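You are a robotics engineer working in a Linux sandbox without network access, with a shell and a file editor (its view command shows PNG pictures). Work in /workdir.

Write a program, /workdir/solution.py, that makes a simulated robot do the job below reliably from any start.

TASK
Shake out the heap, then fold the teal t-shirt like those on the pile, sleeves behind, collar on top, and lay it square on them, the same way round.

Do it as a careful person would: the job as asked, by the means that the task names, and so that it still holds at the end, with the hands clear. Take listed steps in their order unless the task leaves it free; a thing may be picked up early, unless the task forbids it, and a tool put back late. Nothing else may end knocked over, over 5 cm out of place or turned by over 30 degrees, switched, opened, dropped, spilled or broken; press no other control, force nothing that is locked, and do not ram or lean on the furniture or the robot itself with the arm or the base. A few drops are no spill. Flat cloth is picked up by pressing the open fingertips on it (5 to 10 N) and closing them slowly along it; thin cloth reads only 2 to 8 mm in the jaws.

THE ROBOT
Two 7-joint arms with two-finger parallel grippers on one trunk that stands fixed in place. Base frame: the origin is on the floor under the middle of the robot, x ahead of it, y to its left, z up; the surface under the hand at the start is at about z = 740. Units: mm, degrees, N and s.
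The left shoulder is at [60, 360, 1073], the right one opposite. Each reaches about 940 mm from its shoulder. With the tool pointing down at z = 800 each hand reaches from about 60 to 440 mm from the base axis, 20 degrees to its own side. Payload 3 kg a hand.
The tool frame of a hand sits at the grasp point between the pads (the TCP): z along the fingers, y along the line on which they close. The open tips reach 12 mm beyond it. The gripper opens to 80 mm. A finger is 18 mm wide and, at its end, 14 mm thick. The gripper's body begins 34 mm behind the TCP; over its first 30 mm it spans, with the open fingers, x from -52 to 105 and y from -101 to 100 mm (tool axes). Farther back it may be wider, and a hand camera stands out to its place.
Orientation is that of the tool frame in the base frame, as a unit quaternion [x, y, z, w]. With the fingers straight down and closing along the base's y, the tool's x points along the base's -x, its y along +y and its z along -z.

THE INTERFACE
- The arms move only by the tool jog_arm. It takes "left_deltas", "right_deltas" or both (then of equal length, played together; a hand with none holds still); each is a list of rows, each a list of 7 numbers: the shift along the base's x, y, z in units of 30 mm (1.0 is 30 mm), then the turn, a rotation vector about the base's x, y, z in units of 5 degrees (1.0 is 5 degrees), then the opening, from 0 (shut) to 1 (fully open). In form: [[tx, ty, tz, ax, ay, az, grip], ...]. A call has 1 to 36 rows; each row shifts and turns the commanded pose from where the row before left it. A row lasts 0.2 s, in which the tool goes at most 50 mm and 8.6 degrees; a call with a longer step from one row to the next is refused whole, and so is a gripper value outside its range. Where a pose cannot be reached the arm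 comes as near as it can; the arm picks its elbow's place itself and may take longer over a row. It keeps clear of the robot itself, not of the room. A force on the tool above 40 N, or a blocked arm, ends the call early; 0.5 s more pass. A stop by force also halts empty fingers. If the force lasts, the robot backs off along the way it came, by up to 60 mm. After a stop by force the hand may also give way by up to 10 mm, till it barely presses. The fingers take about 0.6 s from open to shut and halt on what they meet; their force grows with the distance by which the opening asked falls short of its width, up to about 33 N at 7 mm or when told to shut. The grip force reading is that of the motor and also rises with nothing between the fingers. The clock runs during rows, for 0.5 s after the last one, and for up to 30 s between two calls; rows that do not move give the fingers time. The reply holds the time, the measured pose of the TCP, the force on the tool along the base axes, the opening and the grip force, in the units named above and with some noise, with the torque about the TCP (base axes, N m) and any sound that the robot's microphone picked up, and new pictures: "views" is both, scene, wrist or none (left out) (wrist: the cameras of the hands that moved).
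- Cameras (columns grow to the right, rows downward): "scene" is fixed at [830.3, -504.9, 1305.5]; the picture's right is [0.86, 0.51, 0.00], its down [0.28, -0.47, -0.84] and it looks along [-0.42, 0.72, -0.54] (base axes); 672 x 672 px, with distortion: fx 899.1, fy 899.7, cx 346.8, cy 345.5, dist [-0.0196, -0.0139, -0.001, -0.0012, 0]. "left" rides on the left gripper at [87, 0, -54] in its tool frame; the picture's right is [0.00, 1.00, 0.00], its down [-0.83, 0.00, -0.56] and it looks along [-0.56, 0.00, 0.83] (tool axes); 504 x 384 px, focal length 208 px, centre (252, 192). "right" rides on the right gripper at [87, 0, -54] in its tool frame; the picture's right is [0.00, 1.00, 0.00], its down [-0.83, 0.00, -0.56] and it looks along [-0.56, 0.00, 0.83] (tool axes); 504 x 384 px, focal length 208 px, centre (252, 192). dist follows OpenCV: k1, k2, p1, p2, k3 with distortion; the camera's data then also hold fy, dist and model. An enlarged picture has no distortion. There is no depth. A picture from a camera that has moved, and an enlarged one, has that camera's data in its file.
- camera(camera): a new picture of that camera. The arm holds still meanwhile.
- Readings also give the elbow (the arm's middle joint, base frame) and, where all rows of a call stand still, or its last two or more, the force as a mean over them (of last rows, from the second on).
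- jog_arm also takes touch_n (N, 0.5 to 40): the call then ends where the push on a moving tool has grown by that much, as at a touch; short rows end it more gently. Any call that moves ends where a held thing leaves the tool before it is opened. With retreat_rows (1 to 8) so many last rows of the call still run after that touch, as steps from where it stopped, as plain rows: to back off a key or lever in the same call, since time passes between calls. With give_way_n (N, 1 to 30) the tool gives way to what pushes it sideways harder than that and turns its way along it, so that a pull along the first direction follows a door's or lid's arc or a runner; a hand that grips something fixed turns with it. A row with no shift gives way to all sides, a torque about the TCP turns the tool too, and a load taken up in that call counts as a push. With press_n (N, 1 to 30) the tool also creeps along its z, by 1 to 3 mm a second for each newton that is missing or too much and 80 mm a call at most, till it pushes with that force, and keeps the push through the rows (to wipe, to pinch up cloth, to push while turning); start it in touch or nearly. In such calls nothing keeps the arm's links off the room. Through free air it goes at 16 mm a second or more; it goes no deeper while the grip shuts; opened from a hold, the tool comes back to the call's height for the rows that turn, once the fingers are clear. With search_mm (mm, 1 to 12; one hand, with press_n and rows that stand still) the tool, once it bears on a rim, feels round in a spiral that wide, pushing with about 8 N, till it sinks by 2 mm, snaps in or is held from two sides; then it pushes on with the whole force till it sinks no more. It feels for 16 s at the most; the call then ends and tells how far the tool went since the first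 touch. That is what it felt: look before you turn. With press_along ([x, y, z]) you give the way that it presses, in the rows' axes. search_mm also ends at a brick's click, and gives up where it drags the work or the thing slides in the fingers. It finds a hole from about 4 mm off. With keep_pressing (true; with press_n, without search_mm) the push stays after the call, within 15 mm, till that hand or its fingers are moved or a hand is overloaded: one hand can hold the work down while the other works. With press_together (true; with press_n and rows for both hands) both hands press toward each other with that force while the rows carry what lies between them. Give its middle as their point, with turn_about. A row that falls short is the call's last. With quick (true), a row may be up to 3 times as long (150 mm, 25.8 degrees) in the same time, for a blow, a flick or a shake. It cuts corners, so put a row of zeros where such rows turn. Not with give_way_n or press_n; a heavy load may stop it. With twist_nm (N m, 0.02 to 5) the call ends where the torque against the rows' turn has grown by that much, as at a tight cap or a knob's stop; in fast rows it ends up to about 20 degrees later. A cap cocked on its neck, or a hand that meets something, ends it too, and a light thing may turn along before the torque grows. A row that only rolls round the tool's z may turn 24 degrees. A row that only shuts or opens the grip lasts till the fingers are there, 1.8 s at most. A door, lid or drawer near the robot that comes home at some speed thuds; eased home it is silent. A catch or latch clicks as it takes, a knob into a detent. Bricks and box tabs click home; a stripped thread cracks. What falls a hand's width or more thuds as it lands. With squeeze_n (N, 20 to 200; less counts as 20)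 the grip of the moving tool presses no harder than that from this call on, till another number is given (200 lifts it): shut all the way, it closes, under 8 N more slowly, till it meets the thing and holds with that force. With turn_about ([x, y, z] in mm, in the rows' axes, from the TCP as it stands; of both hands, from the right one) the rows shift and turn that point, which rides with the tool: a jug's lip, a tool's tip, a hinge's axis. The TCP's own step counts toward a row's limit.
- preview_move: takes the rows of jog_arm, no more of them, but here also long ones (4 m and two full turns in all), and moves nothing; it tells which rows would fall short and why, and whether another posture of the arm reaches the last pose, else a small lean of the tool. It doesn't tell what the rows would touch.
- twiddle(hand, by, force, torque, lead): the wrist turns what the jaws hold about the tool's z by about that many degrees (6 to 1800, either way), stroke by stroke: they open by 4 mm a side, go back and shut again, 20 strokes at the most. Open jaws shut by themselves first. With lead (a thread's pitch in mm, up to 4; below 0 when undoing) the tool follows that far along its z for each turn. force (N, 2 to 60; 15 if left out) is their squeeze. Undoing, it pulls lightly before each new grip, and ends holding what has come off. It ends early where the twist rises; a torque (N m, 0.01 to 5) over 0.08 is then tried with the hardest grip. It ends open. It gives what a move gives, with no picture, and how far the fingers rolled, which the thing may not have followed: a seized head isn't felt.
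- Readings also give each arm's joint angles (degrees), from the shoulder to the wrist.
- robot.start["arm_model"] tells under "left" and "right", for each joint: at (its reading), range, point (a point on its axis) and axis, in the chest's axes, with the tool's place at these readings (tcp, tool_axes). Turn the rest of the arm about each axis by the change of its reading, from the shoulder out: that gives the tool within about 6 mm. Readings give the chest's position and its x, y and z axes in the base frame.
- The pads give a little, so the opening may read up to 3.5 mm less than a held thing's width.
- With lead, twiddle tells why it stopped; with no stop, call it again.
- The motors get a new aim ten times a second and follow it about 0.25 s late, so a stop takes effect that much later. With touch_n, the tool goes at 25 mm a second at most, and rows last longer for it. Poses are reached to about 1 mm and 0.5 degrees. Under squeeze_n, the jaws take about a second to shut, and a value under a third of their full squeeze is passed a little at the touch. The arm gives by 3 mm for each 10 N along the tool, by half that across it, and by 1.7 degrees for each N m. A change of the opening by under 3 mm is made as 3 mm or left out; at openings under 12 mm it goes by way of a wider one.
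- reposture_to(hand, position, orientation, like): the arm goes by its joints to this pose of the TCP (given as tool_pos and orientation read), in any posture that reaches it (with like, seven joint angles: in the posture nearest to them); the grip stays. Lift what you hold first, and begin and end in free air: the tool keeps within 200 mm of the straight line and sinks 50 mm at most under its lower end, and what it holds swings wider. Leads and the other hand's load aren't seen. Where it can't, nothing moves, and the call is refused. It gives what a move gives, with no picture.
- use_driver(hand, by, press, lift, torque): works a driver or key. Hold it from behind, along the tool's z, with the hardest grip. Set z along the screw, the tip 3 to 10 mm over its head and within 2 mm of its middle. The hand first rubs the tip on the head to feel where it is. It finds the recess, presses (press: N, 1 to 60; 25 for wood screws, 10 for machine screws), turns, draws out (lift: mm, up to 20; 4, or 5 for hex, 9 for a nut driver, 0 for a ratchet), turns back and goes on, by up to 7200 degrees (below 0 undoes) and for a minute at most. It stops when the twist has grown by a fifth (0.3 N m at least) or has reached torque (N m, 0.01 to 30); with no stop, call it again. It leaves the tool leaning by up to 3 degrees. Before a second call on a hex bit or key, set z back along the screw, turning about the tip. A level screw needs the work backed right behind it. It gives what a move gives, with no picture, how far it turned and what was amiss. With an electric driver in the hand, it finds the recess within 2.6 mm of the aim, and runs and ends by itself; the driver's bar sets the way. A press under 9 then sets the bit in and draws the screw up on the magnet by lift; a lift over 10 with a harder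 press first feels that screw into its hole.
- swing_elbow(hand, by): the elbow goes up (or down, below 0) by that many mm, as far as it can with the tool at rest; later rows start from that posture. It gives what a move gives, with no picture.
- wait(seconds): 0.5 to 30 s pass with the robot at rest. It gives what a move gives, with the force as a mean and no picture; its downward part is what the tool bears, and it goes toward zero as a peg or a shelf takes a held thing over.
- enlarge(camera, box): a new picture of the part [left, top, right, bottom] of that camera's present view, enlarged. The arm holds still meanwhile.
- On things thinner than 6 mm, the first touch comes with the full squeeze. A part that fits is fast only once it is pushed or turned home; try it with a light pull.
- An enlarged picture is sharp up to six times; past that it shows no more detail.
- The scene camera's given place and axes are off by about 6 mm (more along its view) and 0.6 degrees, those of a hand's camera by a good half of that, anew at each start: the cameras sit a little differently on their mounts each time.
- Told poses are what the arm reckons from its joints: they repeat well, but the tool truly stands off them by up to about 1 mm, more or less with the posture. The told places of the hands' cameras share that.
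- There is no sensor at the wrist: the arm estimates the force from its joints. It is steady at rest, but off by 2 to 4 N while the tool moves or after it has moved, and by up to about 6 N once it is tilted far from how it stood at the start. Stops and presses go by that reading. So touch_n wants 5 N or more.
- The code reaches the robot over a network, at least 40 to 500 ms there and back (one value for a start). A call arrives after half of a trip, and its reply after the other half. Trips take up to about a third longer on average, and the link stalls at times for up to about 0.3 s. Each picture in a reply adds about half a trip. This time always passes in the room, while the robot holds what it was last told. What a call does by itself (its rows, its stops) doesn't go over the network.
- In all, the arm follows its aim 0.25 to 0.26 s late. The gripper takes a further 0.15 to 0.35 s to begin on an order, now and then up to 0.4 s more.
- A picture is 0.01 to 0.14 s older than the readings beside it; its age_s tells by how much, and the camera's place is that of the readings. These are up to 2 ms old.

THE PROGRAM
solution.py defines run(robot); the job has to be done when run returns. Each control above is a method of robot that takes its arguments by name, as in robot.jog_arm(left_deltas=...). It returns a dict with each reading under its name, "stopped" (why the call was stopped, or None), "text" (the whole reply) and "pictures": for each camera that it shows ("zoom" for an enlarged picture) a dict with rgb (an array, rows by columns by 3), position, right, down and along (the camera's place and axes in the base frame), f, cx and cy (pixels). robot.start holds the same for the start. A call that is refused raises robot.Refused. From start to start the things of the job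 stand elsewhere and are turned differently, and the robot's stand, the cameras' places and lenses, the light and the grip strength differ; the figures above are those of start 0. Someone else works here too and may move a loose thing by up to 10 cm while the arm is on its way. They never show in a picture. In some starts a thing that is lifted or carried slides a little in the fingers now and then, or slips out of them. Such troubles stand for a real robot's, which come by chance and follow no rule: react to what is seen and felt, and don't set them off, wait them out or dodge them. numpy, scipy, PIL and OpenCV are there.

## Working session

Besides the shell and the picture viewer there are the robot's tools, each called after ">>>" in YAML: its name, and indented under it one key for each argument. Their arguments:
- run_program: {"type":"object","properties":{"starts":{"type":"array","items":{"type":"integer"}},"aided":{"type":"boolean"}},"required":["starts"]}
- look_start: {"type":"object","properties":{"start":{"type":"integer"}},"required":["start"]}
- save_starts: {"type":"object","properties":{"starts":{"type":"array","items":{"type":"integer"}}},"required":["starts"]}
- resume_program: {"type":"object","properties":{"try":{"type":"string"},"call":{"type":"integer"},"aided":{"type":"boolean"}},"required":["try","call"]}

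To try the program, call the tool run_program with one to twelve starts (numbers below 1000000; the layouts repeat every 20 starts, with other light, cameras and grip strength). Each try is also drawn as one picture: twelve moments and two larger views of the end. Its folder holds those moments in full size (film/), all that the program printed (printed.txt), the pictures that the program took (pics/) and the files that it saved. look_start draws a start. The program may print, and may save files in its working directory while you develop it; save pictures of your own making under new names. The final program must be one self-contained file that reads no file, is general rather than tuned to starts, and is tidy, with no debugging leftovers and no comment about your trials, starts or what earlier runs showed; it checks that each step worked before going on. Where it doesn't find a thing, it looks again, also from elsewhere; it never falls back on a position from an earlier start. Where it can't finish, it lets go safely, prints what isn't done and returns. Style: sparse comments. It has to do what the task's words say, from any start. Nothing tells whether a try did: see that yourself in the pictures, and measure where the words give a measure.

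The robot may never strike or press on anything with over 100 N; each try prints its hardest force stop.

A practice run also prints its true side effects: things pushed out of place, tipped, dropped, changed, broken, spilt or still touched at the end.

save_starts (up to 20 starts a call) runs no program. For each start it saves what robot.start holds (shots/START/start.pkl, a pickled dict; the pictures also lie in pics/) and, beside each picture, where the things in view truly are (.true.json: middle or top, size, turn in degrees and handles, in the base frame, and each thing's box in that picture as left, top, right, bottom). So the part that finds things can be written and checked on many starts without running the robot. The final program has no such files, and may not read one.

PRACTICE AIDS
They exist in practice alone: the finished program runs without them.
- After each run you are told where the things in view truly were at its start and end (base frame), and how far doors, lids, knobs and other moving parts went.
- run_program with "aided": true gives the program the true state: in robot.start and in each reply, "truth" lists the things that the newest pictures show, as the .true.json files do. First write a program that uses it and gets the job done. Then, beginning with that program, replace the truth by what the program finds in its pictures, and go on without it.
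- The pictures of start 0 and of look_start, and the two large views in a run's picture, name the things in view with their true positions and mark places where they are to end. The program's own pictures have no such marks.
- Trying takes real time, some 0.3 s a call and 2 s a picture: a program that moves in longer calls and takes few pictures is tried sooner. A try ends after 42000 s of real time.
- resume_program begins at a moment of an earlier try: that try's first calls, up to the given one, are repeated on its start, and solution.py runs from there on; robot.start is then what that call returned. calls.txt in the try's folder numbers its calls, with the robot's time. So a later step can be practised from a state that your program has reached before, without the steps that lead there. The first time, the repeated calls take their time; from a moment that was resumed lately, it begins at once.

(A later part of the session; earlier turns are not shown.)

```bash
cd /workdir && sed -n 330,844p core.py
```

```text
        self.centre = self.points.mean(0)
        self.corner = self.centre - CELL * self.N / 2
        row, column = self.corner - CORNER
        self.coarse = cv2.warpAffine(cv2.blur(self.mask.astype('f'), (5, 5)), np.float32([[CELL, 0, column], [0, CELL, row]]),
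                                     (self.N, self.N), flags=cv2.INTER_LINEAR | cv2.WARP_INVERSE_MAP)
        self.area = len(self.points) / CELL ** 2

    def misfit(self, params):
        body, whole, loose = np.moveaxis(Shape(*params).draw(self.corner, self.N), -1, 0)
        wrong = np.abs(self.coarse - whole) * (1 - 0.7 * loose * (1 - body))
        return float(wrong.sum() + self.area - self.coarse.sum()) / self.area

    def refine(self, *params):
        simplex = np.vstack([params, params + np.diag([10, 10, 5, 5, 10][:len(params)])])
        result = minimize(self.misfit, params, method='Nelder-Mead',
                          options=dict(initial_simplex=simplex, xatol=0.5, fatol=3e-4, maxfev=350))
        shape = Shape(*result.x)
        shape.misfit = result.fun
        return shape

    def fit_flat(self):
        turns = sorted(range(0, 360, 10), key=lambda turn: self.misfit((*self.centre, turn)))
        return min((self.refine(*self.centre, turn) for turn in turns[:3]), key=lambda s: s.misfit)

    def fit_folded(self):
        """Tries every fold of the pattern along each long edge of the silhouette."""
        rim = cv2.approxPolyDP(cv2.convexHull(self.points.astype('f')), 14, True)[:, 0].astype(float)
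        edges = sorted(zip(rim, np.roll(rim, -1, 0)), key=lambda e: -dist(*e))[:4]
        inward = [heading(perp(b - a) * np.sign(perp(b - a) @ (self.centre - a))) for a, b in edges]
        cells = (np.moveaxis(np.mgrid[:self.N, :self.N], 0, -1) - self.N / 2) * CELL
        seeds = []
        for fold in [(turn, at) for turn in range(0, 360, 10) for at in range(-200, 21, 20)]:
            whole = Shape(0, 0, 0, *fold).draw(cells[0, 0], self.N)[..., 1]
            if 0.8 < whole.sum() / self.area < 1.3:
                a, b = np.tensordot(whole, cells, 2) / whole.sum()
                for turn in np.array(inward) - fold[0] + 90:
                    seeds.append((*(self.centre - a * along(turn) - b * along(turn + 90)), turn, *fold))
        shapes = [self.refine(*seed) for seed in sorted(seeds, key=self.misfit)[:4]]
        return min(shapes + [Shape(0, 0, 0)], key=lambda s: s.misfit)

    def near(self, point, radius):
        return self.points[dist(self.points, point) < radius]

    def edge(self, point, out, reach=45):
        """Where a line through the point leaves the cloth."""
        d = self.near(point, reach) - point
        d = d[np.abs(d @ perp(out)) < 5]
        if not len(d):
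            raise Trouble('no cloth where its edge should be')
        return point + out * (d @ out).max()


class Pile(Box):
    def __init__(self, box, width, length, top):
        super().__init__(box.origin, box.up)
        self.width, self.length, self.top = width, length, top
        self.left_edge = max(self.world((u * width / 2, v * length / 2))[1] for u in (1, -1) for v in (1, -1))
        self.lane = np.clip(self.left_edge + 290, -100, -72)  # y of the free strip of table that both hands reach

    def covers(self, xy, margin):
        return (np.abs(self.local(xy)) < V(self.width, self.length) / 2 + margin).all(-1)

    def is_clear(self, p):
        points = hull(p)
        return not (self.covers(points[:, :2], 12) & (points[:, 2] < self.top + 6)).any()

    def above(self, p):
        """The pose, raised as far as it takes to clear the pile."""
        while not self.is_clear(p):
            p = moved(p, up=3)
        return p


# ---------------------------------------------------------------- the job

LOOSE, HALF, STRIP, PACKET, STACKED, DONE = range(6)


class Job:
    def __init__(self, robot):
        self.robot, self.arms = robot, Arms(robot)
        self.pile, self.tried = None, []
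        self.stage, self.up, self.side = LOOSE, X, 1

    def picture(self, hand='right'):
        return self.robot.camera(camera=hand)['pictures'][hand]

    def enlarged(self, picture, points, z):
        """An enlarged picture of these points, from the right hand's present view."""
        u, v = project(picture, points, z)
        box = np.clip([u.min() - 8, v.min() - 8, u.max() + 8, v.max() + 8], 0, picture['rgb'].shape[1::-1] * 2)
        try:
            return self.robot.enlarge(camera='right', box=[int(c) for c in box])['pictures']['zoom']
        except self.robot.Refused:
            return picture

    def view(self, z):
        picture = self.picture()
        view = View(self.enlarged(picture, View(picture, z).points, z), z)
        view.wide = picture
        return view

    def look(self, z=TABLE + 4):
        self.arms.home()
        for place in ((480, -450), (700, -250), None):
            try:
                view = self.view(z)
                if dist(view.centre, self.arms.at['right'][:2]) < 260 or place is None:
                    return view
                place = np.clip(view.centre, (440, -600), (700, -100))
            except Trouble:
                if place is None:
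                    raise
            self.arms.move({'right': looking_down(place, 1220, 8)})

    def shows_front(self, view, collar, up):
        square = collar - 35 * up + 130 * np.array([X, -X, Y, -Y])
        return neckline(self.enlarged(view.wide, square, view.z), view.z, collar, up) > 0.55

    def find_pile(self):
        """Measures the top shirt of the pile; its height is the one at which two views agree."""
        for place in ((480, -500), (480, -100), (650, -650), (700, -300)):
            self.arms.move({'right': looking_down(place, 1200)})
            points = GRID[top_of_pile(top_view(self.picture(), TABLE + 45))]
            if len(points) > 15000:
                break
        else:
            raise Trouble('the pile is not in sight')
        pictures, middles = [], []
        for side in (-1, 1):
            self.arms.move({'right': looking_down(points.mean(0) + side * 55 * Y, 1140)})
            pictures.append(self.picture())
            middles.append(GRID[top_of_pile(top_view(pictures[-1], TABLE + 45))].mean(0))
        a, b = (np.array(p['position']) for p in pictures)
        top = a[2] - (a[2] - TABLE - 45) / (1 - (middles[1] - middles[0])[1] / (b - a)[1])
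        points = GRID[top_of_pile(top_view(pictures[1], top))]
        if len(points) < 15000 or not TABLE < top < TABLE + 150:
            raise Trouble('the pile could not be measured')
        zoom = self.enlarged(pictures[1], points + 0.3 * (points - points.mean(0)), top)
        box, width, length = rectangle(points, np.linalg.eigh(np.cov(points.T))[1][:, 1])
        ends = [neckline(zoom, top, box.origin + up * (length / 2 - 10), up) for up in (box.up, -box.up)]
        self.ends = ends
        box, width, length = rectangle(points, box.up * np.sign(ends[0] - ends[1]))
        self.pile = Pile(box, width + 10, length + 14, top + 8)  # its edges are rounded and its middle bulges

    # ------------------------------------------------------------ taking hold

    def grip_pose(self, hand, point, closings, opening=40):
        """A pose on the cloth that the hand reaches and that clears the pile, or None."""
        z = (self.pile.top if self.pile.covers(point, -10) else TABLE) + 15
        for closing in closings:
            own = heading(outward(hand, point)) - 30 * SIGN[hand]
            first = wrap(heading(closing) + 90, own, 180)
            for tilt in (0, 8, -8, 16, 24):
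                for yaw in (first, first - 180 * np.sign(first - easy_yaw(hand, point))):
                    p = pose(point, z, yaw, -tilt * along(yaw), opening / 80)
                    if reaches(hand, p) and self.pile.is_clear(p):
                        return p
        return None

    def pinch(self, grips, view=None, slides=None, thickness=6):
        """Presses the open fingertips on the cloth and closes them, sliding as they close."""
        arms = self.arms
        if any(p is None for p in grips.values()):
            raise Trouble('the cloth is out of reach')
        over = {h: moved(p, up=max(45, min(125, arms.at[h][2] - p[2]))) for h, p in grips.items()}
        reply = arms.move(over, views='wrist' if view else 'none')
        for h, p in grips.items() if view else ():
            disc = dist(GRID, p[:2]) < 45
            now = teal(top_view(reply['pictures'][h], view.z))[disc]
            if np.mean(now != view.mask[disc]) > 0.3:
                raise Trouble('the shirt is no longer where it was')
        arms.move({h: moved(p, up=thickness + 22) for h, p in grips.items()},
                  dict({h: moved(p, up=thickness) for h, p in grips.items()}, step=12))
        arms.move(dict({h: arms.at[h] for h in grips}, rows=2 + thickness // 4), press_n=7)
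        slides = slides or {h: 4 * along(p[3]) for h, p in grips.items()}
        arms.move(dict({h: moved(arms.at[h], slides[h], grip=0) for h in grips}, rows=7), press_n=7)
        for h in grips:
            if not arms.holds(h):
                raise Trouble(f'the {h} hand caught no cloth')

    def graspable(self, points):
        inside = (points[:, 0] > NEAR_EDGE + 12) & (points[:, 1] < LEFT_EDGE - 12)
        return points[inside & (self.pile.covers(points, -25) | ~self.pile.covers(points, 28))]

    def tip_grip(self, hand, view, points, out):
        """A grip just inside the farthest of these points, closing across the way out or along it."""
        points = self.graspable(points)
        while len(points) > 200:
            tip = points[np.argmax(points @ out)]
            p = self.grip_pose(hand, points[dist(points, tip) < 30].mean(0), (perp(out), out))
            if p is not None:
                return p
            points = points[points @ out < tip @ out - 12]
        return None

    def let_go(self, away=None):
        """Opens the hands, wipes the held edge flat and rises."""
        opened = {h: moved(p, grip=0.35) for h, p in self.arms.at.items() if p[6] == 0}
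        wiped = {h: self.pile.above(moved(p, (0, 0) if away is None else away, 6)) for h, p in opened.items()}
        self.arms.move(dict(opened, rows=1), dict(wiped, step=14), {h: moved(p, up=45) for h, p in wiped.items()})

    def rise(self, hands, by=110):
        """Goes up, and outward where the arm is folded tight."""
        legs = {}
        for h in hands:
            p = self.arms.at[h]
            out = outward(h, p[:2])
            legs[h] = moved(p, unit(out) * np.clip(400 - np.linalg.norm(out), 0, 90), by)
        self.arms.move(legs)

    # ------------------------------------------------------------ shaking out

    def lay(self, grips, length, away, end, height):
        """Shakes the shirt out between both hands and draws it down onto the table."""
        arms = self.arms
        span = grips['left'][:2] - grips['right'][:2]
        turn, half = 90 - heading(span), np.linalg.norm(span) / 2
        limit = self.pile.left_edge + 45
        fits = min(half, (LEFT_EDGE + 35 - limit) / 2)
        lane = max(self.pile.lane + min(0, 205 - half), limit + fits)

        def both(x, z, lean, half=fits, step=40):
            return dict({h: self.pile.above(pose((x, lane + SIGN[h] * half), z, p[3] + turn, (lean, 0), 0))
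                         for h, p in grips.items()}, step=step)

        top = TABLE + length
        arms.move({h: moved(arms.at[h], up=50) for h in HANDS}, both(540, top + 150, 10, half))
        arms.shake(HANDS, 130)
        s = 1 if away else -1
        start, lean = (290, -15) if away else (770, 35)
        arms.move(both(start, top + 50, lean), {'rows': 3}, both(start + 38 * s, top + 10, lean),
                  both(end - 25 * s, height + 22, 11 * s), both(end, height, 12 * s, step=25))
        self.let_go(30 * s * X)
        self.rise(HANDS)

    def hang(self, grip, view):
        """Lifts the shirt by one point and shakes it; returns its lowest point."""
        arms = self.arms
        watch = pose((520, 290), 915, -90, (0, -42))
        arms.move({'left': watch, 'right': moved(grip, up=220)})
        self.pinch({'right': grip}, view, thickness=18)
        self.rise(['right'], 140)
        arms.move({'right': pose((520, -70), 1290, 0, (15, 0), 0)})
        arms.shake(['right'], 140)
        picture = arms.move({'left': watch, 'rows': 3}, views='wrist')['pictures']['left']
        v, u = np.nonzero(largest(teal(picture['rgb'])))
        rays = picture['along'] + np.outer((u - picture['cx']) / picture['f'], picture['right']) \
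            + np.outer((v - picture['cy']) / picture['f'], picture['down'])
        points = picture['position'] + rays * ((-70 - picture['position'][1]) / rays[:, 1:2])
        if len(points) < 300 or points[:, 2].max() < 1020:
            raise Trouble('the shirt does not hang from the hand')
        return points[np.argmin(points[:, 2])]

    def shake_out(self, view):
        """Hangs the shirt from a tip, takes its lowest point with the other hand and spreads it."""
        arms = self.arms
        points = self.graspable(view.points)
        for old in self.tried[-2:]:
            points = points[dist(points, old) > 60]
        if len(points) < 500:
            points = view.points
        tip = points[np.argmax(dist(points, view.centre))]
        self.tried.append(tip)
        grip = self.tip_grip('right', view, points, unit(tip - view.centre))
        for again in (True, True, False):
            if grip is None:
                raise Trouble('the shirt is out of reach')
            low = self.hang(grip, view)
            length = 1290 - low[2]
            x = np.clip(2 * 520 - low[0] - 40, 440, 560)
            touch = pose((x, -10), TABLE + length + 15, 0, (10, 0), 0)
            if length > 400 or not again:
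                break
            arms.move({'right': moved(touch, 40 * Y), 'left': HOME['left']},
                      {'right': self.pile.above(pose((x, 30 - 0.8 * length), TABLE + 70, grip=0))})
            self.let_go()
            view = self.look()
            grip = self.tip_grip('right', view, view.points, Y)
        picture = arms.move({'right': touch}, {'right': pose((x, -245), TABLE + max(length - 170, 130), grip=0),
                                               'left': pose((500, 20), 1020, -90, (0, 22), 0.5), 'step': 35},
                            views='wrist')['pictures']['left']
        view = View(picture, TABLE + 4)
        grip = self.tip_grip('left', view, view.points, Y)
        self.pinch({'left': grip})
        half = (length - 25) / 2
        self.lay({h: pose(SIGN[h] * half * Y, 0, 0 if h == 'right' else grip[3]) for h in HANDS}, 250, False, 385, 785)

    def sleeve_grips(self, view, shape):
        ends = [V(195 * s, 310) for s in (1, -1)]
        if not all(shape.is_bare(uv) for uv in ends):
            return None
        ends = sorted(map(shape.place, ends), key=lambda p: -p[1])
        out = unit(ends[0] - ends[1])
        grips = {h: self.tip_grip(h, view, view.near(p, 75), SIGN[h] * out) for h, p in zip(HANDS, ends)}
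        if any(p is None for p in grips.values()) or grips['left'][1] - grips['right'][1] < 220:
            return None
        return grips

    def hem_grips(self, view, shape):
        """Grips across the hem at its two corners, and the way from the hem into the shirt."""
        corners = [V(145 * s, 15) for s in (1, -1)]
        depths = [shape.depth(uv) for uv in corners]
        if depths[0] * depths[1] < 900 or not all(shape.is_bare(uv) for uv in corners):
            return None
        inward = unit(shape.place(V(0, 20)) - shape.place(V(0, 10)))
        if abs(inward[0]) < 0.75:
            return None
        across, grips = perp(inward) * np.sign(inward[0]), {}
        for h, corner in zip(HANDS, sorted(map(shape.place, corners), key=lambda p: -p[1])):
            side = view.edge(corner + 12 * inward, SIGN[h] * across)
            point = view.edge(side - 14 * SIGN[h] * across, -inward, 60) + 8 * inward
            grips[h] = self.grip_pose(h, point, [inward])
            if grips[h] is None or point[1] > LEFT_EDGE - 5:
                return None
        return grips, inward

    def spread(self, view):
        """One step toward a shirt that lies flat and face down in the lane; returns its shape once it does."""
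        flat, folded = view.fit_flat(), view.fit_folded()
        is_flat = flat.misfit < min(0.065, folded.misfit + 0.025)
        shape = flat if is_flat else folded
        hem = self.hem_grips(view, shape) if shape.misfit < 0.085 else None
        sleeves = self.sleeve_grips(view, shape) if shape.misfit < 0.11 else None
        self.decided(view, shape, is_flat, hem, sleeves)
        if hem:
            grips, inward = hem
            collar = shape.place(V(0, 430))
            face_up = self.shows_front(view, collar, unit(collar - shape.place(V(0, 429))))
            if shape.depth(V(0, 430)) * shape.depth(V(0, 0)) < 0:
                face_up = not face_up
            if is_flat and not face_up and abs(inward[0]) > 0.97 and dist(shape.world((0, 220)), V(525, self.pile.lane)) < 45:
                return shape
            self.pinch(grips, view, {h: 12 * inward for h in HANDS})
            away = (inward[0] < 0) != face_up
            self.lay({h: self.arms.at[h] for h in HANDS}, 420, away, 720 if away else 345, 763)
        elif sleeves:
            self.pinch(sleeves, view, thickness=12)
            self.lay({h: self.arms.at[h] for h in HANDS}, 320, False, 370, 775)
        else:
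            self.shake_out(view)
        return None

    def decided(self, *args):
        pass

    # ------------------------------------------------------------ folding

    def carry_over(self, ends, heights):
        """Both hands swing what they hold over to the end poses."""
        legs = []
        for angle in np.linspace(0, np.pi, 11)[1:]:
            share = (1 - np.cos(angle)) / 2
            legs.append(dict({h: moved(self.arms.at[h] + share * (p - self.arms.at[h]), up=heights[h] * np.sin(angle))
                              for h, p in ends.items()}, step=30))
        self.arms.move(*legs)

    def sleeve_hold(self, hand, view, shape, side):
        """A grip near the end of a sleeve, its slide while closing, and how far short of its mirror image to stop."""
        out = side * shape.side
        sleeve = shape.local(view.near(shape.world((side * 200, 320)), 90)) * (side, 1)
        end = sleeve[:, 0].max()
        room = (LEFT_EDGE - 8 - shape.world((0, 320))[1]) / max(out[1], 0.01)
        reach = min(end - 10, 205, room)
        point = shape.world((side * reach, np.percentile(sleeve[np.abs(sleeve[:, 0] - reach) < 3, 1], 65)))
        grip = self.grip_pose(hand, point, [out])
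        if grip is not None:
            return grip, -14 * out, reach, 41
        reach = min(end - 14, 205, room)
        point = view.edge(shape.world((side * reach, 330)), shape.up) - 12 * shape.up
        return self.grip_pose(hand, point, [shape.up]), -12 * shape.up, reach, 68

    def fold_side(self, view, shape, side):
        """Folds one side, with its sleeve, onto the back; the hem end comes out narrower, to lie hidden."""
        arms, half = self.arms, self.pile.width / 2
        out = side * shape.side
        own, other = HANDS if out[1] > 0 else HANDS[::-1]
        hem_hand, sleeve_hand = (own, other) if shape.up[0] < 0 else (other, own)
        corner = view.edge(view.edge(shape.world((side * 140, 10)), -shape.up) + 16 * shape.up, out) - 8 * out
        grip, slide, reach, short = self.sleeve_hold(sleeve_hand, view, shape, side)
        grips = {hem_hand: self.grip_pose(hem_hand, corner, [out, unit(out - 0.8 * shape.up)]), sleeve_hand: grip}
        if any(p is None for p in grips.values()):
            raise Trouble('the side of the shirt is out of reach')
        aside = pose((480, 200 * SIGN[other]), 870, grips[other][3], grip=0.5)
        arms.move({own: moved(grips[own], up=260), other: aside}, {other: moved(grips[other], up=62)})
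        closing = along(grips[hem_hand][3] + 90)
        self.pinch(grips, view, {hem_hand: -18 * closing * np.sign(closing @ out), sleeve_hand: slide})
        ends, heights = {}, {}
        for h, u, line, short, z in ((hem_hand, side * shape.local(corner)[0], half - 1, 20, 768),
                                     (sleeve_hand, reach, half + 8, short, 774)):
            p = arms.at[h]
            ends[h] = pose(p[:2] + out * (2 * line - u + short - side * shape.local(p[:2])[0]), z, p[3], grip=0)
            heights[h] = 0.75 * (u - line - 14)
        self.carry_over(ends, heights)
        self.let_go(-14 * out)
        arms.move({own: moved(arms.at[own], up=200)}, {other: aside})

    def fold_length(self, view, strip, length):
        """Folds the hem up to the back of the collar."""
        arms = self.arms
        across = perp(strip.up) * np.sign(strip.up[0])
        grips = {}
        for h in HANDS:
            point = view.edge(strip.world((0, -length / 2)) + 73 * SIGN[h] * across, -strip.up) + 14 * strip.up
            grips[h] = pose(point, TABLE + 15, heading(across) - 90 - 90 * SIGN[h], -12 * SIGN[h] * across, 50 / 80)
        arms.move({h: moved(p, 70 * SIGN[h] * across + (540 - p[0]) * X / 4, 200) for h, p in grips.items()})
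        self.pinch(grips, view, {h: 23 * strip.up for h in HANDS}, thickness=11)
        top = 2 * (self.pile.length + 2) - length
        ends = {h: pose(strip.world((0, length / 2 - top - 44)) + 73 * SIGN[h] * across, 784, p[3], p[4:6] - 15 * strip.up, 0)
                for h, p in grips.items()}
        self.carry_over(ends, {h: 150 for h in HANDS})
        self.let_go(25 * strip.up)
        arms.move({h: moved(arms.at[h], 110 * SIGN[h] * across + (520 - arms.at[h][0]) * X / 2, 110) for h in HANDS})

    # ------------------------------------------------------------ stacking

    def stack(self, view, packet, length):
        """Lifts the folded shirt by its fold and draws it down onto the pile, turning it face up."""
        arms, pile = self.arms, self.pile
        point = view.edge(packet.world((0, -length / 2)), -packet.up) + 10 * packet.up
        yaw = wrap(heading(packet.up) + 90, 90, 180)
        grip = pose(point, TABLE + 18, yaw, 12 * packet.up, 60 / 80)
        arms.move({'right': moved(grip, up=200)})
        self.pinch({'right': grip}, view, {'right': 28 * packet.up}, thickness=18)
        p = arms.at['right']
        arms.move({'right': moved(p, 20 * packet.up, 60), 'step': 20},
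                  {'right': pose(p[:2] + 80 * packet.up, p[2] + 180, yaw, grip=0), 'step': 25},
                  {'right': pose(p[:2] + 80 * packet.up, 1070, yaw, grip=0), 'step': 25})
        yaw = wrap(yaw + heading(pile.up) - heading(-packet.up), easy_yaw('right', pile.origin))

        def over(v, height, lean, step):
            return {'right': pose(pile.world((0, v - pile.length / 2)), pile.top + height, yaw, lean * pile.up, 0), 'step': step}

        self.drape(over)
        p = moved(arms.at['right'], grip=0.6)
        arms.move({'right': p, 'rows': 2}, {'right': moved(p, -26 * pile.up, 8), 'step': 10}, {'right': moved(p, up=110)})

    def drape(self, over):
        arms, pile = self.arms, self.pile
        arms.move(over(pile.length + 50, 275, 15, 30), {'rows': 6})
        arms.move(over(pile.length + 50, 185, 15, 25), over(pile.length - 40, 165, 15, 18))
        arms.move(over(85, 95, 8, 18), over(28, 34, 0, 14))

    def inspect(self):
        self.arms.move({'right': looking_down(self.pile.origin, 1170)})
        view = self.view(self.pile.top + 10)
        box, width, length = rectangle(view.points, self.pile.up)
        self.decided(view, 'off %.0f %.0f turn %.0f' % (*self.pile.local(box.origin), wrap(heading(box.up) - heading(self.pile.up), 0)), width, length)
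        return True

    # ------------------------------------------------------------ the order of work

    def step(self):
        """Looks at the shirt and takes it one stage on; a fold that went wrong is shaken out again."""
        if self.stage == STACKED and self.inspect():
            return DONE
        view, pile = self.look(TABLE + (4, 6, 8, 20, 4)[self.stage]), self.pile
        if self.stage == HALF:
            middle = view.centre - 38 * self.side * perp(self.up)
            shape = view.refine(*middle, heading(self.up), 90 + 90 * self.side, -pile.width / 2)
            self.decided(view, shape)
            if shape.misfit < 0.09:
                self.fold_side(view, shape, -self.side)
                return STRIP
        elif self.stage in (STRIP, PACKET):
            box, width, length = rectangle(view.points, self.up)
            self.decided(view, width, length)
            if self.stage == STRIP and abs(width - pile.width) < 25 and abs(length - COLLAR[1]) < 30:
                self.fold_length(view, box, length)
                return PACKET
            if self.stage == PACKET and abs(width - pile.width) < 35 and abs(length - pile.length) < 35:
                self.stack(view, box, length)
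                return STACKED
        self.stage = LOOSE
        shape = self.spread(view)
        if shape is None:
            return LOOSE
        self.up, self.side = shape.up, int(np.sign(shape.side[1]))
        self.fold_side(view, shape, self.side)
        return HALF

    def put_down(self):
        """Lays whatever hangs from the hands in the lane, and takes the open hands up."""
        arms = self.arms
        holding = {h: arms.at[h] for h in HANDS if arms.holds(h)}
        if holding and min(p[2] for p in holding.values()) > TABLE + 130:
            middle = np.mean([p[:2] for p in holding.values()], 0)
            with suppress(Trouble):
                arms.move({h: moved(p, V(600, self.pile.lane) - middle, max(0, 1100 - p[2])) for h, p in holding.items()},
                          {h: self.pile.above(moved(p, V(440, self.pile.lane) - middle, TABLE + 100 - p[2])) for h, p in holding.items()})
        with suppress(Trouble):
            arms.move(dict({h: moved(p, grip=max(p[6], 0.5)) for h, p in arms.at.items()}, rows=1))
        for h in sorted(HANDS, key=lambda h: -arms.at[h][2]):
            if arms.at[h][2] < TABLE + 200:
                with suppress(Trouble):
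                    self.rise([h], 130)

    def work(self):
        failures = 0
        for _ in range(30):
            try:
                if self.pile is None:
                    self.find_pile()
                self.stage, failures = self.step(), 0
            except Trouble as trouble:
                self.report(trouble)
                self.put_down()
                failures += 1
                if failures == 3:
                    self.stage = LOOSE
            if self.stage == DONE or failures == 8:
                break

    def report(self, trouble):
        print(f'Looking again, as {trouble}.')
```

```bash
cd /workdir && cat dev.py solution.py mock.py sheet.py fin.py tv.py mont.py offv.py; ls runs | tail -40
```

```text
import os, sys, time, pickle, traceback
import numpy as np, cv2
import core
from core import *
LOG = open('log.txt', 'w')
def log(*a): print(*a, file=LOG, flush=True)
START = int(os.getcwd().split('start')[-1]) if 'start' in os.getcwd() else 0
class Spy:
    def __init__(s, r): s.r = r; s.start = r.start; s.Refused = r.Refused; s.n = 0; s.truth = {}
    def __getattr__(s, name):
        def call(**k):
            t0 = time.time(); r = getattr(s.r, name)(**k); s.n += 1
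            who = [f.name for f in traceback.extract_stack()[:-1] if f.filename.endswith('core.py') and f.name not in ('move', 'work', 'run', 'step')][-2:]
            out = f"{s.n} {'.'.join(who)} {name[:4]}"
            if 'left_tool_pos' in r and name not in ('camera', 'enlarge'):
                out += f" t={r['time']:.0f}({time.time()-t0:.0f})"
                for h in HANDS:
                    q = r[h + '_joint angles']
                    out += f" |%.0f %.0f %.0f" % tuple(r[h+'_tool_pos']) + " F%.0f" % np.linalg.norm(r[h+'_ft_force']) + f" w{r[h+'_grip_width']:.1f} q{q[2]:.0f},{q[3]:.0f}"
                if r['stopped']: out += ' STOPPED ' + str(r['stopped'])
                out += ' '.join(' ' + l for l in r['text'].split('\n') if not any(l.startswith(k) for k in ('time', 'left_', 'right_', 'chest', 'truth')) and 'joints allow' not in l)[:160]
            for t in r.get('truth') or []:
                s.truth[t['name']] = t
                if t['name'] == 'teal t-shirt' and name == 'camera': out += ' T ' + ' '.join('(%d %d %d)' % tuple(c) for c in t['own_corners'] + [t['neck']]) + f" {t['lies_open']} top {t['top_z']}"
            log(out)
            if name == 'jog_arm' and who and who[-1] in ('stack', 'drape') and 'truth' in r: s.camera(camera='right')
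            return r
        return call
def legacy(picture, z):
    return top_view(picture, z)[:, 100:, ::-1].copy()
class DevJob(core.Job):
    k = 0
    def decided(s, view, *a):
        im = legacy(view.wide, view.z); z = legacy(view.picture, view.z); ok = cv2.erode((z.max(2) > 0).astype(np.uint8), np.ones((5, 5))) > 0; im[ok] = z[ok]
        cv2.imwrite(f'top{s.k:02d}.png', im)
        txt = []
        for x in a:
            if isinstance(x, Shape):
                txt.append('fit %.3f o=%d,%d up=%d fold %d %d' % (x.misfit, *x.origin, heading(x.up), heading(x.normal), x.offset))
                pickle.dump((x.origin, x.up, x.normal, x.offset, x.misfit), open(f'top{s.k:02d}.pkl', 'wb'))
            elif isinstance(x, (float, np.floating)): txt.append('%.1f' % x)
            elif isinstance(x, str): txt.append(x)
            else: txt.append(str(bool(x)))
        log(f'== top{s.k:02d} area {len(view.points)//1000}', *txt); s.k += 1
    def shows_front(s, *a):
        r = super().shows_front(*a); log('== front', r); return r
    def hang(s, *a):
        r = super().hang(*a); log('== hang', r.round()); return r
    def find_pile(s):
        super().find_pile(); p = s.pile; t = s.robot.truth.get('folded orange t-shirt')
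        log('== pile %.1f %.1f dir %.1f size %.1f %.1f top %.1f' % (*p.origin, heading(p.up), p.width, p.length, p.top), np.round(s.ends, 2), t and (t['centre'], t['yaw'] + 90))
    def report(s, t): log('== TROUBLE', t)
    limit = 99
    def step(s):
        s.limit -= 1
        if s.limit < 0: raise SystemExit
        return super().step()
def guard(f):
    try: f()
    except SystemExit: log('== limit')
    except Exception: log('== ' + traceback.format_exc())
import sys; sys.path.insert(0, '/workdir')
from dev import *
def run(robot):
    j = DevJob(Spy(robot)); a = j.arms
    def truth():
        r = j.robot.camera(camera='right')
        log('== truth', [(t['name'][:10], t['centre'], t.get('yaw')) for t in r['truth'] if 'fold' in t['name'] or 'board' in t['name']])
    def push(way, by, z):
        p = j.pile; d = way * perp(p.up)
        def at(s, z): return {'right': pose(p.origin + d * (s - p.width / 2 - 40), z, heading(d) + 180 * (-1 if way > 0 else 1), 38 * d)}
        a.move(at(-30, 900), at(-30, 790), dict(at(-30, z), step=8)); truth()
        a.move(dict(at(by, z), step=10), touch_n=20); truth()
        log('F', a.reply['right_ft_force'])
        a.move(at(by - 25, z + 8), at(by - 25, 950)); truth()
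    def f():
        a.move({'left': HOME['left']})
        j.find_pile()
        push(1, 120, 759)
        j.find_pile()
        push(-1, 120, 759)
        j.find_pile()
    guard(f)
"""Offline stand-in: integrates the rows, shows stored top views (advancing one per stage)."""
import sys, os, numpy as np, cv2
os.makedirs('/tmp/mock', exist_ok=True); os.chdir('/tmp/mock'); sys.path.insert(0, '/workdir')
from dev import *
class Fake:
    class Refused(Exception): pass
    def __init__(s, tops):
        s.tops = tops; s.k = 0; s.t = 0
        s.p = {'left': V(519, 229, 1054), 'right': V(537, -195, 1075)}; s.R = {h: DOWN for h in HANDS}; s.g = {h: 1 for h in HANDS}
        s.start = s.reply([])
    def pic(s, h):
        R = s.R[h]; pic = dict(position=s.p[h] + R.apply(CAMERA), right=R.apply([0, 1, 0]), down=R.apply([-.83, 0, -.56]), along=R.apply([-.56, 0, .83]), f=208, cx=252, cy=192)
        v, u = np.mgrid[:384, :504]; ray = pic['along'] + ((u - 252) / 208)[..., None] * pic['right'] + ((v - 192) / 208)[..., None] * pic['down']
        P = pic['position'] + ray * ((744 - pic['position'][2]) / np.minimum(ray[..., 2:], -.01))
        im = cv2.imread(s.tops[min(s.k, len(s.tops) - 1)])[..., ::-1]
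        pic['rgb'] = cv2.remap(im, (P[..., 1] + 800).astype('f'), (P[..., 0] - 200).astype('f'), cv2.INTER_LINEAR)
        if h == 'left' and s.p['right'][2] > 1250: pic['rgb'][:] = 90; pic['rgb'][225:384, 230:270] = (60, 150, 140)
        return pic
    def reply(s, cams):
        r = dict(time=s.t, stopped=None, text='', pictures={h: s.pic(h) for h in cams})
        for h in HANDS: r.update({h + '_tool_pos': s.p[h].copy(), h + '_orientation': s.R[h].as_quat(), h + '_grip_width': max(3, 80 * s.g[h]), h + '_joint angles': [0] * 7, h + '_ft_force': [0] * 3})
        return r
    def jog_arm(s, views='none', quick=False, **k):
        for h in HANDS:
            rows = k.get(h + '_deltas', []); assert len(rows) <= 36
            for row in rows:
                assert np.linalg.norm(row[:3]) * 30 <= (150 if quick else 50) and np.linalg.norm(row[3:6]) * 5 <= 8.6, row
                s.p[h] = s.p[h] + 30 * V(*row[:3]); s.R[h] = Rotation.from_rotvec(np.radians(5 * V(*row[3:6]))) * s.R[h]; s.g[h] = row[6]
            if rows: n = len(rows)
        s.t += .2 * n + .7
        return s.reply([h for h in HANDS if h + '_deltas' in k] if views != 'none' else [])
    def camera(s, camera): return s.reply([camera])
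    def enlarge(s, camera, box):
        r = s.reply([camera]); r['pictures']['zoom'] = r['pictures'][camera]; return r
    def reposture_to(s, hand, position, orientation, like): s.p[hand] = V(*position); s.R[hand] = Rotation.from_quat(orientation); return s.reply([])
if __name__ == '__main__':
    f = Fake(sys.argv[1:])
    class J(DevJob):
        def step(s):
            try: return super().step()
            finally: f.k += 1
    j = J(Spy(f)); j.limit = len(f.tops); j.pile = Pile(Box(V(462, -572), along(5)), 189, 229, 789)
    guard(j.work); os.system("grep -A12 '^== Trace' log.txt; grep '^==' log.txt; tail -1 log.txt")
import sys, glob
from tv import *
run=sys.argv[1]; starts=sys.argv[2].split(','); n=int(sys.argv[3]); sc=float(sys.argv[4]); ims=[]
for s in starts:
    fs=sorted(glob.glob(f'runs/{run}_start{s}/top*.png'))[:n]
    for k in range(n):
        ims.append(tv(fs[k],(240,800,-420,160),sc,f'{s}:{k}') if k<len(fs) else np.zeros_like(ims[0]))
grid(ims,n)
import sys, glob, re
from tv import *
run=sys.argv[1]; starts=sys.argv[2].split(','); sc=float(sys.argv[3]); rows=[[],[],[]]
for s in starts:
    d=f'runs/{run}_start{s}/'; L=open(d+'log.txt').read(); fs=sorted(glob.glob(d+'top*.png'))
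    px,py=map(lambda v:int(float(v)),re.findall(r'== pile (\S+) (\S+)',L)[-1])
    k=int(re.findall(r'== top(\d+) area \d+ off',L)[-1])
    for r,f,h in ((0,fs[k-2],460),(1,fs[k-1],260)):
        import core
        im=cv2.imread(f); m=core.largest(core.teal(im[...,::-1])); x,y=np.argwhere(m).mean(0).astype(int)+(200,-800)
        rows[r].append(tv(f,(x-h//2,x+h//2,y-135,y+135),sc,s))
    rows[2].append(tv(fs[k],(px-160,px+160,py-135,py+135),sc,s))
cv2.imwrite('pics/m.png',np.vstack([np.hstack(r) for r in rows]))
import sys, cv2, numpy as np, os
def tv(f, box=(240, 800, -400, 200), s=1.0, label=None):
    im = cv2.imread(f) if isinstance(f, str) else f
    if im is None: return np.zeros((int((box[1]-box[0])*s), int((box[3]-box[2])*s), 3), np.uint8)
    x0, x1, y0, y1 = box
    im = cv2.resize(im[x0-200:x1-200, y0+800:y1+800], None, fx=s, fy=s, interpolation=cv2.INTER_CUBIC if s > 1 else cv2.INTER_AREA)
    for x in range(-(-x0//100)*100, x1, 100):
        cv2.putText(im, str(x), (0, int((x-x0)*s)+4), 0, 0.35, (0,255,255), 1)
        for y in range(-(-y0//100)*100, y1, 100):
            cv2.drawMarker(im, (int((y-y0)*s), int((x-x0)*s)), (0,255,255), cv2.MARKER_CROSS, 5, 1)
    for y in range(-(-y0//100)*100, y1, 100): cv2.putText(im, str(y), (int((y-y0)*s)-12, im.shape[0]-3), 0, 0.35, (0,255,255), 1)
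    if label or isinstance(f, str): cv2.putText(im, label or f.replace('runs/','').replace('_start','_')[:-4][-28:], (30, 12), 0, 0.45, (0,0,255), 1)
    return im
def grid(ims, cols, out='/workdir/pics/m.png'):
    ims = list(ims)
    while len(ims) % cols: ims.append(np.zeros_like(ims[0]))
    cv2.imwrite(out, np.vstack([np.hstack(ims[i:i+cols]) for i in range(0, len(ims), cols)]))
if __name__ == '__main__':
    a = sys.argv[1:]; box = (240, 800, -400, 200)
    if ',' in a[0]: box = tuple(map(int, a.pop(0).split(',')))
    cols, s = int(a[0]), float(a[1])
    grid([tv(f, box, s) for f in a[2:]], min(cols, len(a) - 2))
import sys, cv2, numpy as np, os
def mont(files, out, cols=3, w=504, h=None):
    ims=[]
    for f in files:
        im=cv2.imread(f) if isinstance(f,str) else f
        if im is None: print('missing',f); continue
        if h is None: h=int(w*384/504)
        s=min(w/im.shape[1],h/im.shape[0])
        im=cv2.resize(im,None,fx=s,fy=s,interpolation=cv2.INTER_AREA if s<1 else cv2.INTER_CUBIC)
        c=np.zeros((h,w,3),np.uint8); c[:min(h,im.shape[0]),:min(w,im.shape[1])]=im[:h,:w]
        if isinstance(f,str): cv2.putText(c,os.path.basename(f)[:-4],(4,16),0,0.55,(0,0,255),2)
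        ims.append(c)
    while len(ims)%cols: ims.append(np.zeros_like(ims[0]))
    cv2.imwrite(out,np.vstack([np.hstack(ims[i:i+cols]) for i in range(0,len(ims),cols)]))
if __name__=='__main__':
    if os.path.exists('/workdir/pics/m.png'): os.remove('/workdir/pics/m.png')
    cols=int(sys.argv[1]); w=sys.argv[2]
    h=None
    if 'x' in w: w,h=map(int,w.split('x'))
    mont(sys.argv[3:],'/workdir/pics/m.png',cols,int(w),h)
import cv2, numpy as np, core
from core import *
def load(f):
    im = cv2.imread(f)[..., ::-1]; full = np.zeros((800, 1150, 3), np.uint8); full[:, 100:] = im
    old = core.top_view; core.top_view = lambda *a: full
    try: return View(None, 744)
    finally: core.top_view = old
013_start11
013_start2
013_start3
013_start4
013_start5
013_start6
013_start7
013_start8
013_start9
014_start6
015_start6
016_start6
017_start6
018_start6
019_start0
019_start1
019_start10
019_start11
019_start2
019_start3
019_start4
019_start5
019_start6
019_start7
019_start8
019_start9
020_start6
021_start20
021_start21
021_start22
021_start23
021_start24
021_start25
021_start27
021_start29
021_start32
021_start34
021_start36
021_start37
022_start8
```

View /workdir/start0/pics/000_scene.png

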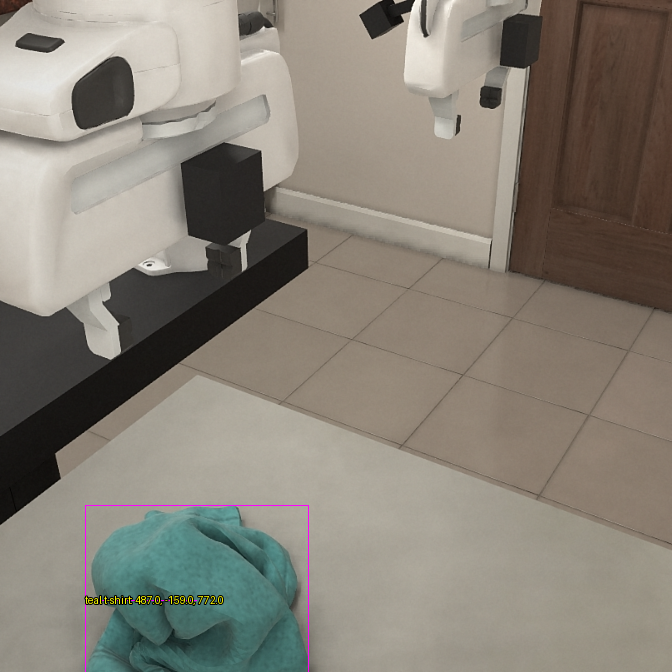

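```bash
cd /workdir && python sheet.py 021 20,21,22,23,24,25 7 0.42 && cat kin.py | head -60; grep '^==' runs/021_start20/log.txt
```

```text
import numpy as np, pickle
from scipy.spatial.transform import Rotation as Rot
from scipy.optimize import least_squares
S=pickle.load(open('/workdir/shots/0/start.pkl','rb'))
M=S['arm_model']; CH=np.array(S['chest position'])
DOWN = Rot.from_quat([0, 1, 0, 0])
def ori(yaw=0, pitch=0, roll=0):
    return Rot.from_euler('z', yaw, degrees=True) * Rot.from_euler('y', pitch, degrees=True) * Rot.from_euler('x', roll, degrees=True)* DOWN
def rod(a,t):
    K=np.array([[0,-a[2],a[1]],[a[2],0,-a[0]],[-a[1],a[0],0]])
    return np.eye(3)+np.sin(t)*K+(1-np.cos(t))*K@K
def fk(h,q,full=False):
    m=M[h]; R=np.eye(3); t=np.zeros(3); pts=[]; axs=[]
    for i in range(7):
        a=np.array(m['axis'][i]); a=a/np.linalg.norm(a); p=np.array(m['point'][i])
        pts.append(R@p+t+CH); axs.append(R@a)
        Ri=rod(a,np.radians(q[i]-m['at'][i])); t=t+R@(p-Ri@p); R=R@Ri
    P=R@np.array(m['tcp'])+t+CH; A=R@np.array(m['tool_axes']).T
    return (P,A,np.array(pts),np.array(axs)) if full else (P,A)
def ik(h,p,R,q0=None,it=200,margin=3):
    m=M[h]; rg=np.array(m['range']); q=np.array(m['at'] if q0 is None else q0,float); Rm=R.as_matrix()
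    for k in range(it):
        P,A,pts,axs=fk(h,q,True)
        e=np.r_[(p-P)/300,Rot.from_matrix(Rm@A.T).as_rotvec()]
        if np.linalg.norm(e)<1e-3: break
        J=np.vstack([np.cross(axs,P-pts).T/300,axs.T])
        free=np.ones(7)
        for _ in range(2):
            Jf=J*free
            dq=np.degrees(Jf.T@np.linalg.solve(Jf@Jf.T+0.003*np.eye(6),e))
            free=np.where(((q+dq<rg[:,0]+margin)&(q<=rg[:,0]+margin+.01))|((q+dq>rg[:,1]-margin)&(q>=rg[:,1]-margin-.01)),0,free)
        dq*=min(1,8/max(np.abs(dq).max(),1e-9))
        q=np.clip(q+dq,rg[:,0]+margin,rg[:,1]-margin)
    return q,np.linalg.norm(e[:3])*300,np.degrees(np.linalg.norm(e[3:]))
if __name__=='__main__':
    for h in ['left','right']:
      for z in [750,1000,1300,1400]:
        print(h,z)
        ys=range(-700,301,100)
        print('     '+' '.join(f'{y:5d}' for y in ys))
        for x in range(300,901,100):
            print(f'{x:4d} '+' '.join(('    .' if ik(h,np.array([x,y,z]),ori(),it=60)[1]>2 else '    X') for y in ys))
== pile 452.8 -573.0 dir 17.7 size 187.2 226.8 top 790.8 [0.16 0.98] ([461.0, -568.0, 779.0], 16.0)
== top00 area 30 fit inf o=-220,0 up=0 fold 90 -280 False False False
== hang [601. -70. 798.]
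== top01 area 88 fit 0.065 o=210,25 up=-37 fold 126 137 False False True
== TROUBLE move stopped: stopped in row 5 (right hand): the force on the tool passed its limit at 56 N (the readings are from after the stop); the commanded pose is now the measured one
== top02 area 88 fit 0.065 o=213,29 up=-38 fold 127 137 False False True
== TROUBLE the right hand caught no cloth
== top03 area 88 fit 0.066 o=215,31 up=-38 fold 127 136 False False True
== TROUBLE move stopped: stopped in row 5 (right hand): the force on the tool passed its limit at 40 N (the readings are from after the stop); the commanded pose is now the measured one
== top04 area 88 fit 0.067 o=216,32 up=-38 fold 127 135 False False True
== TROUBLE move stopped: stopped in row 2 (right hand): the force on the tool passed its limit at 56 N (the readings are from after the stop); the commanded pose is now the measured one
== top05 area 88 fit 0.067 o=216,32 up=-38 fold 127 135 False False True
== TROUBLE move stopped: stopped in row 3 (right hand): the force on the tool passed its limit at 59 N (the readings are from after the stop); the commanded pose is now the measured one
== top06 area 88 fit 0.067 o=217,32 up=-38 fold 127 135 False False True
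== TROUBLE move stopped: stopped in row 6 (right hand): the force on the tool passed its limit at 40 N (the readings are from after the stop); the commanded pose is now the measured one
== top07 area 88 fit 0.067 o=219,35 up=-39 fold 127 136 False False True
== TROUBLE move stopped: stopped in row 4 (right hand): the force on the tool passed its limit at 40 N (the readings are from after the stop); the commanded pose is now the measured one
== top08 area 88 fit 0.067 o=220,36 up=-39 fold 127 136 False False True
== TROUBLE move stopped: stopped in row 3 (right hand): the force on the tool passed its limit at 48 N (the readings are from after the stop); the commanded pose is now the measured one
```

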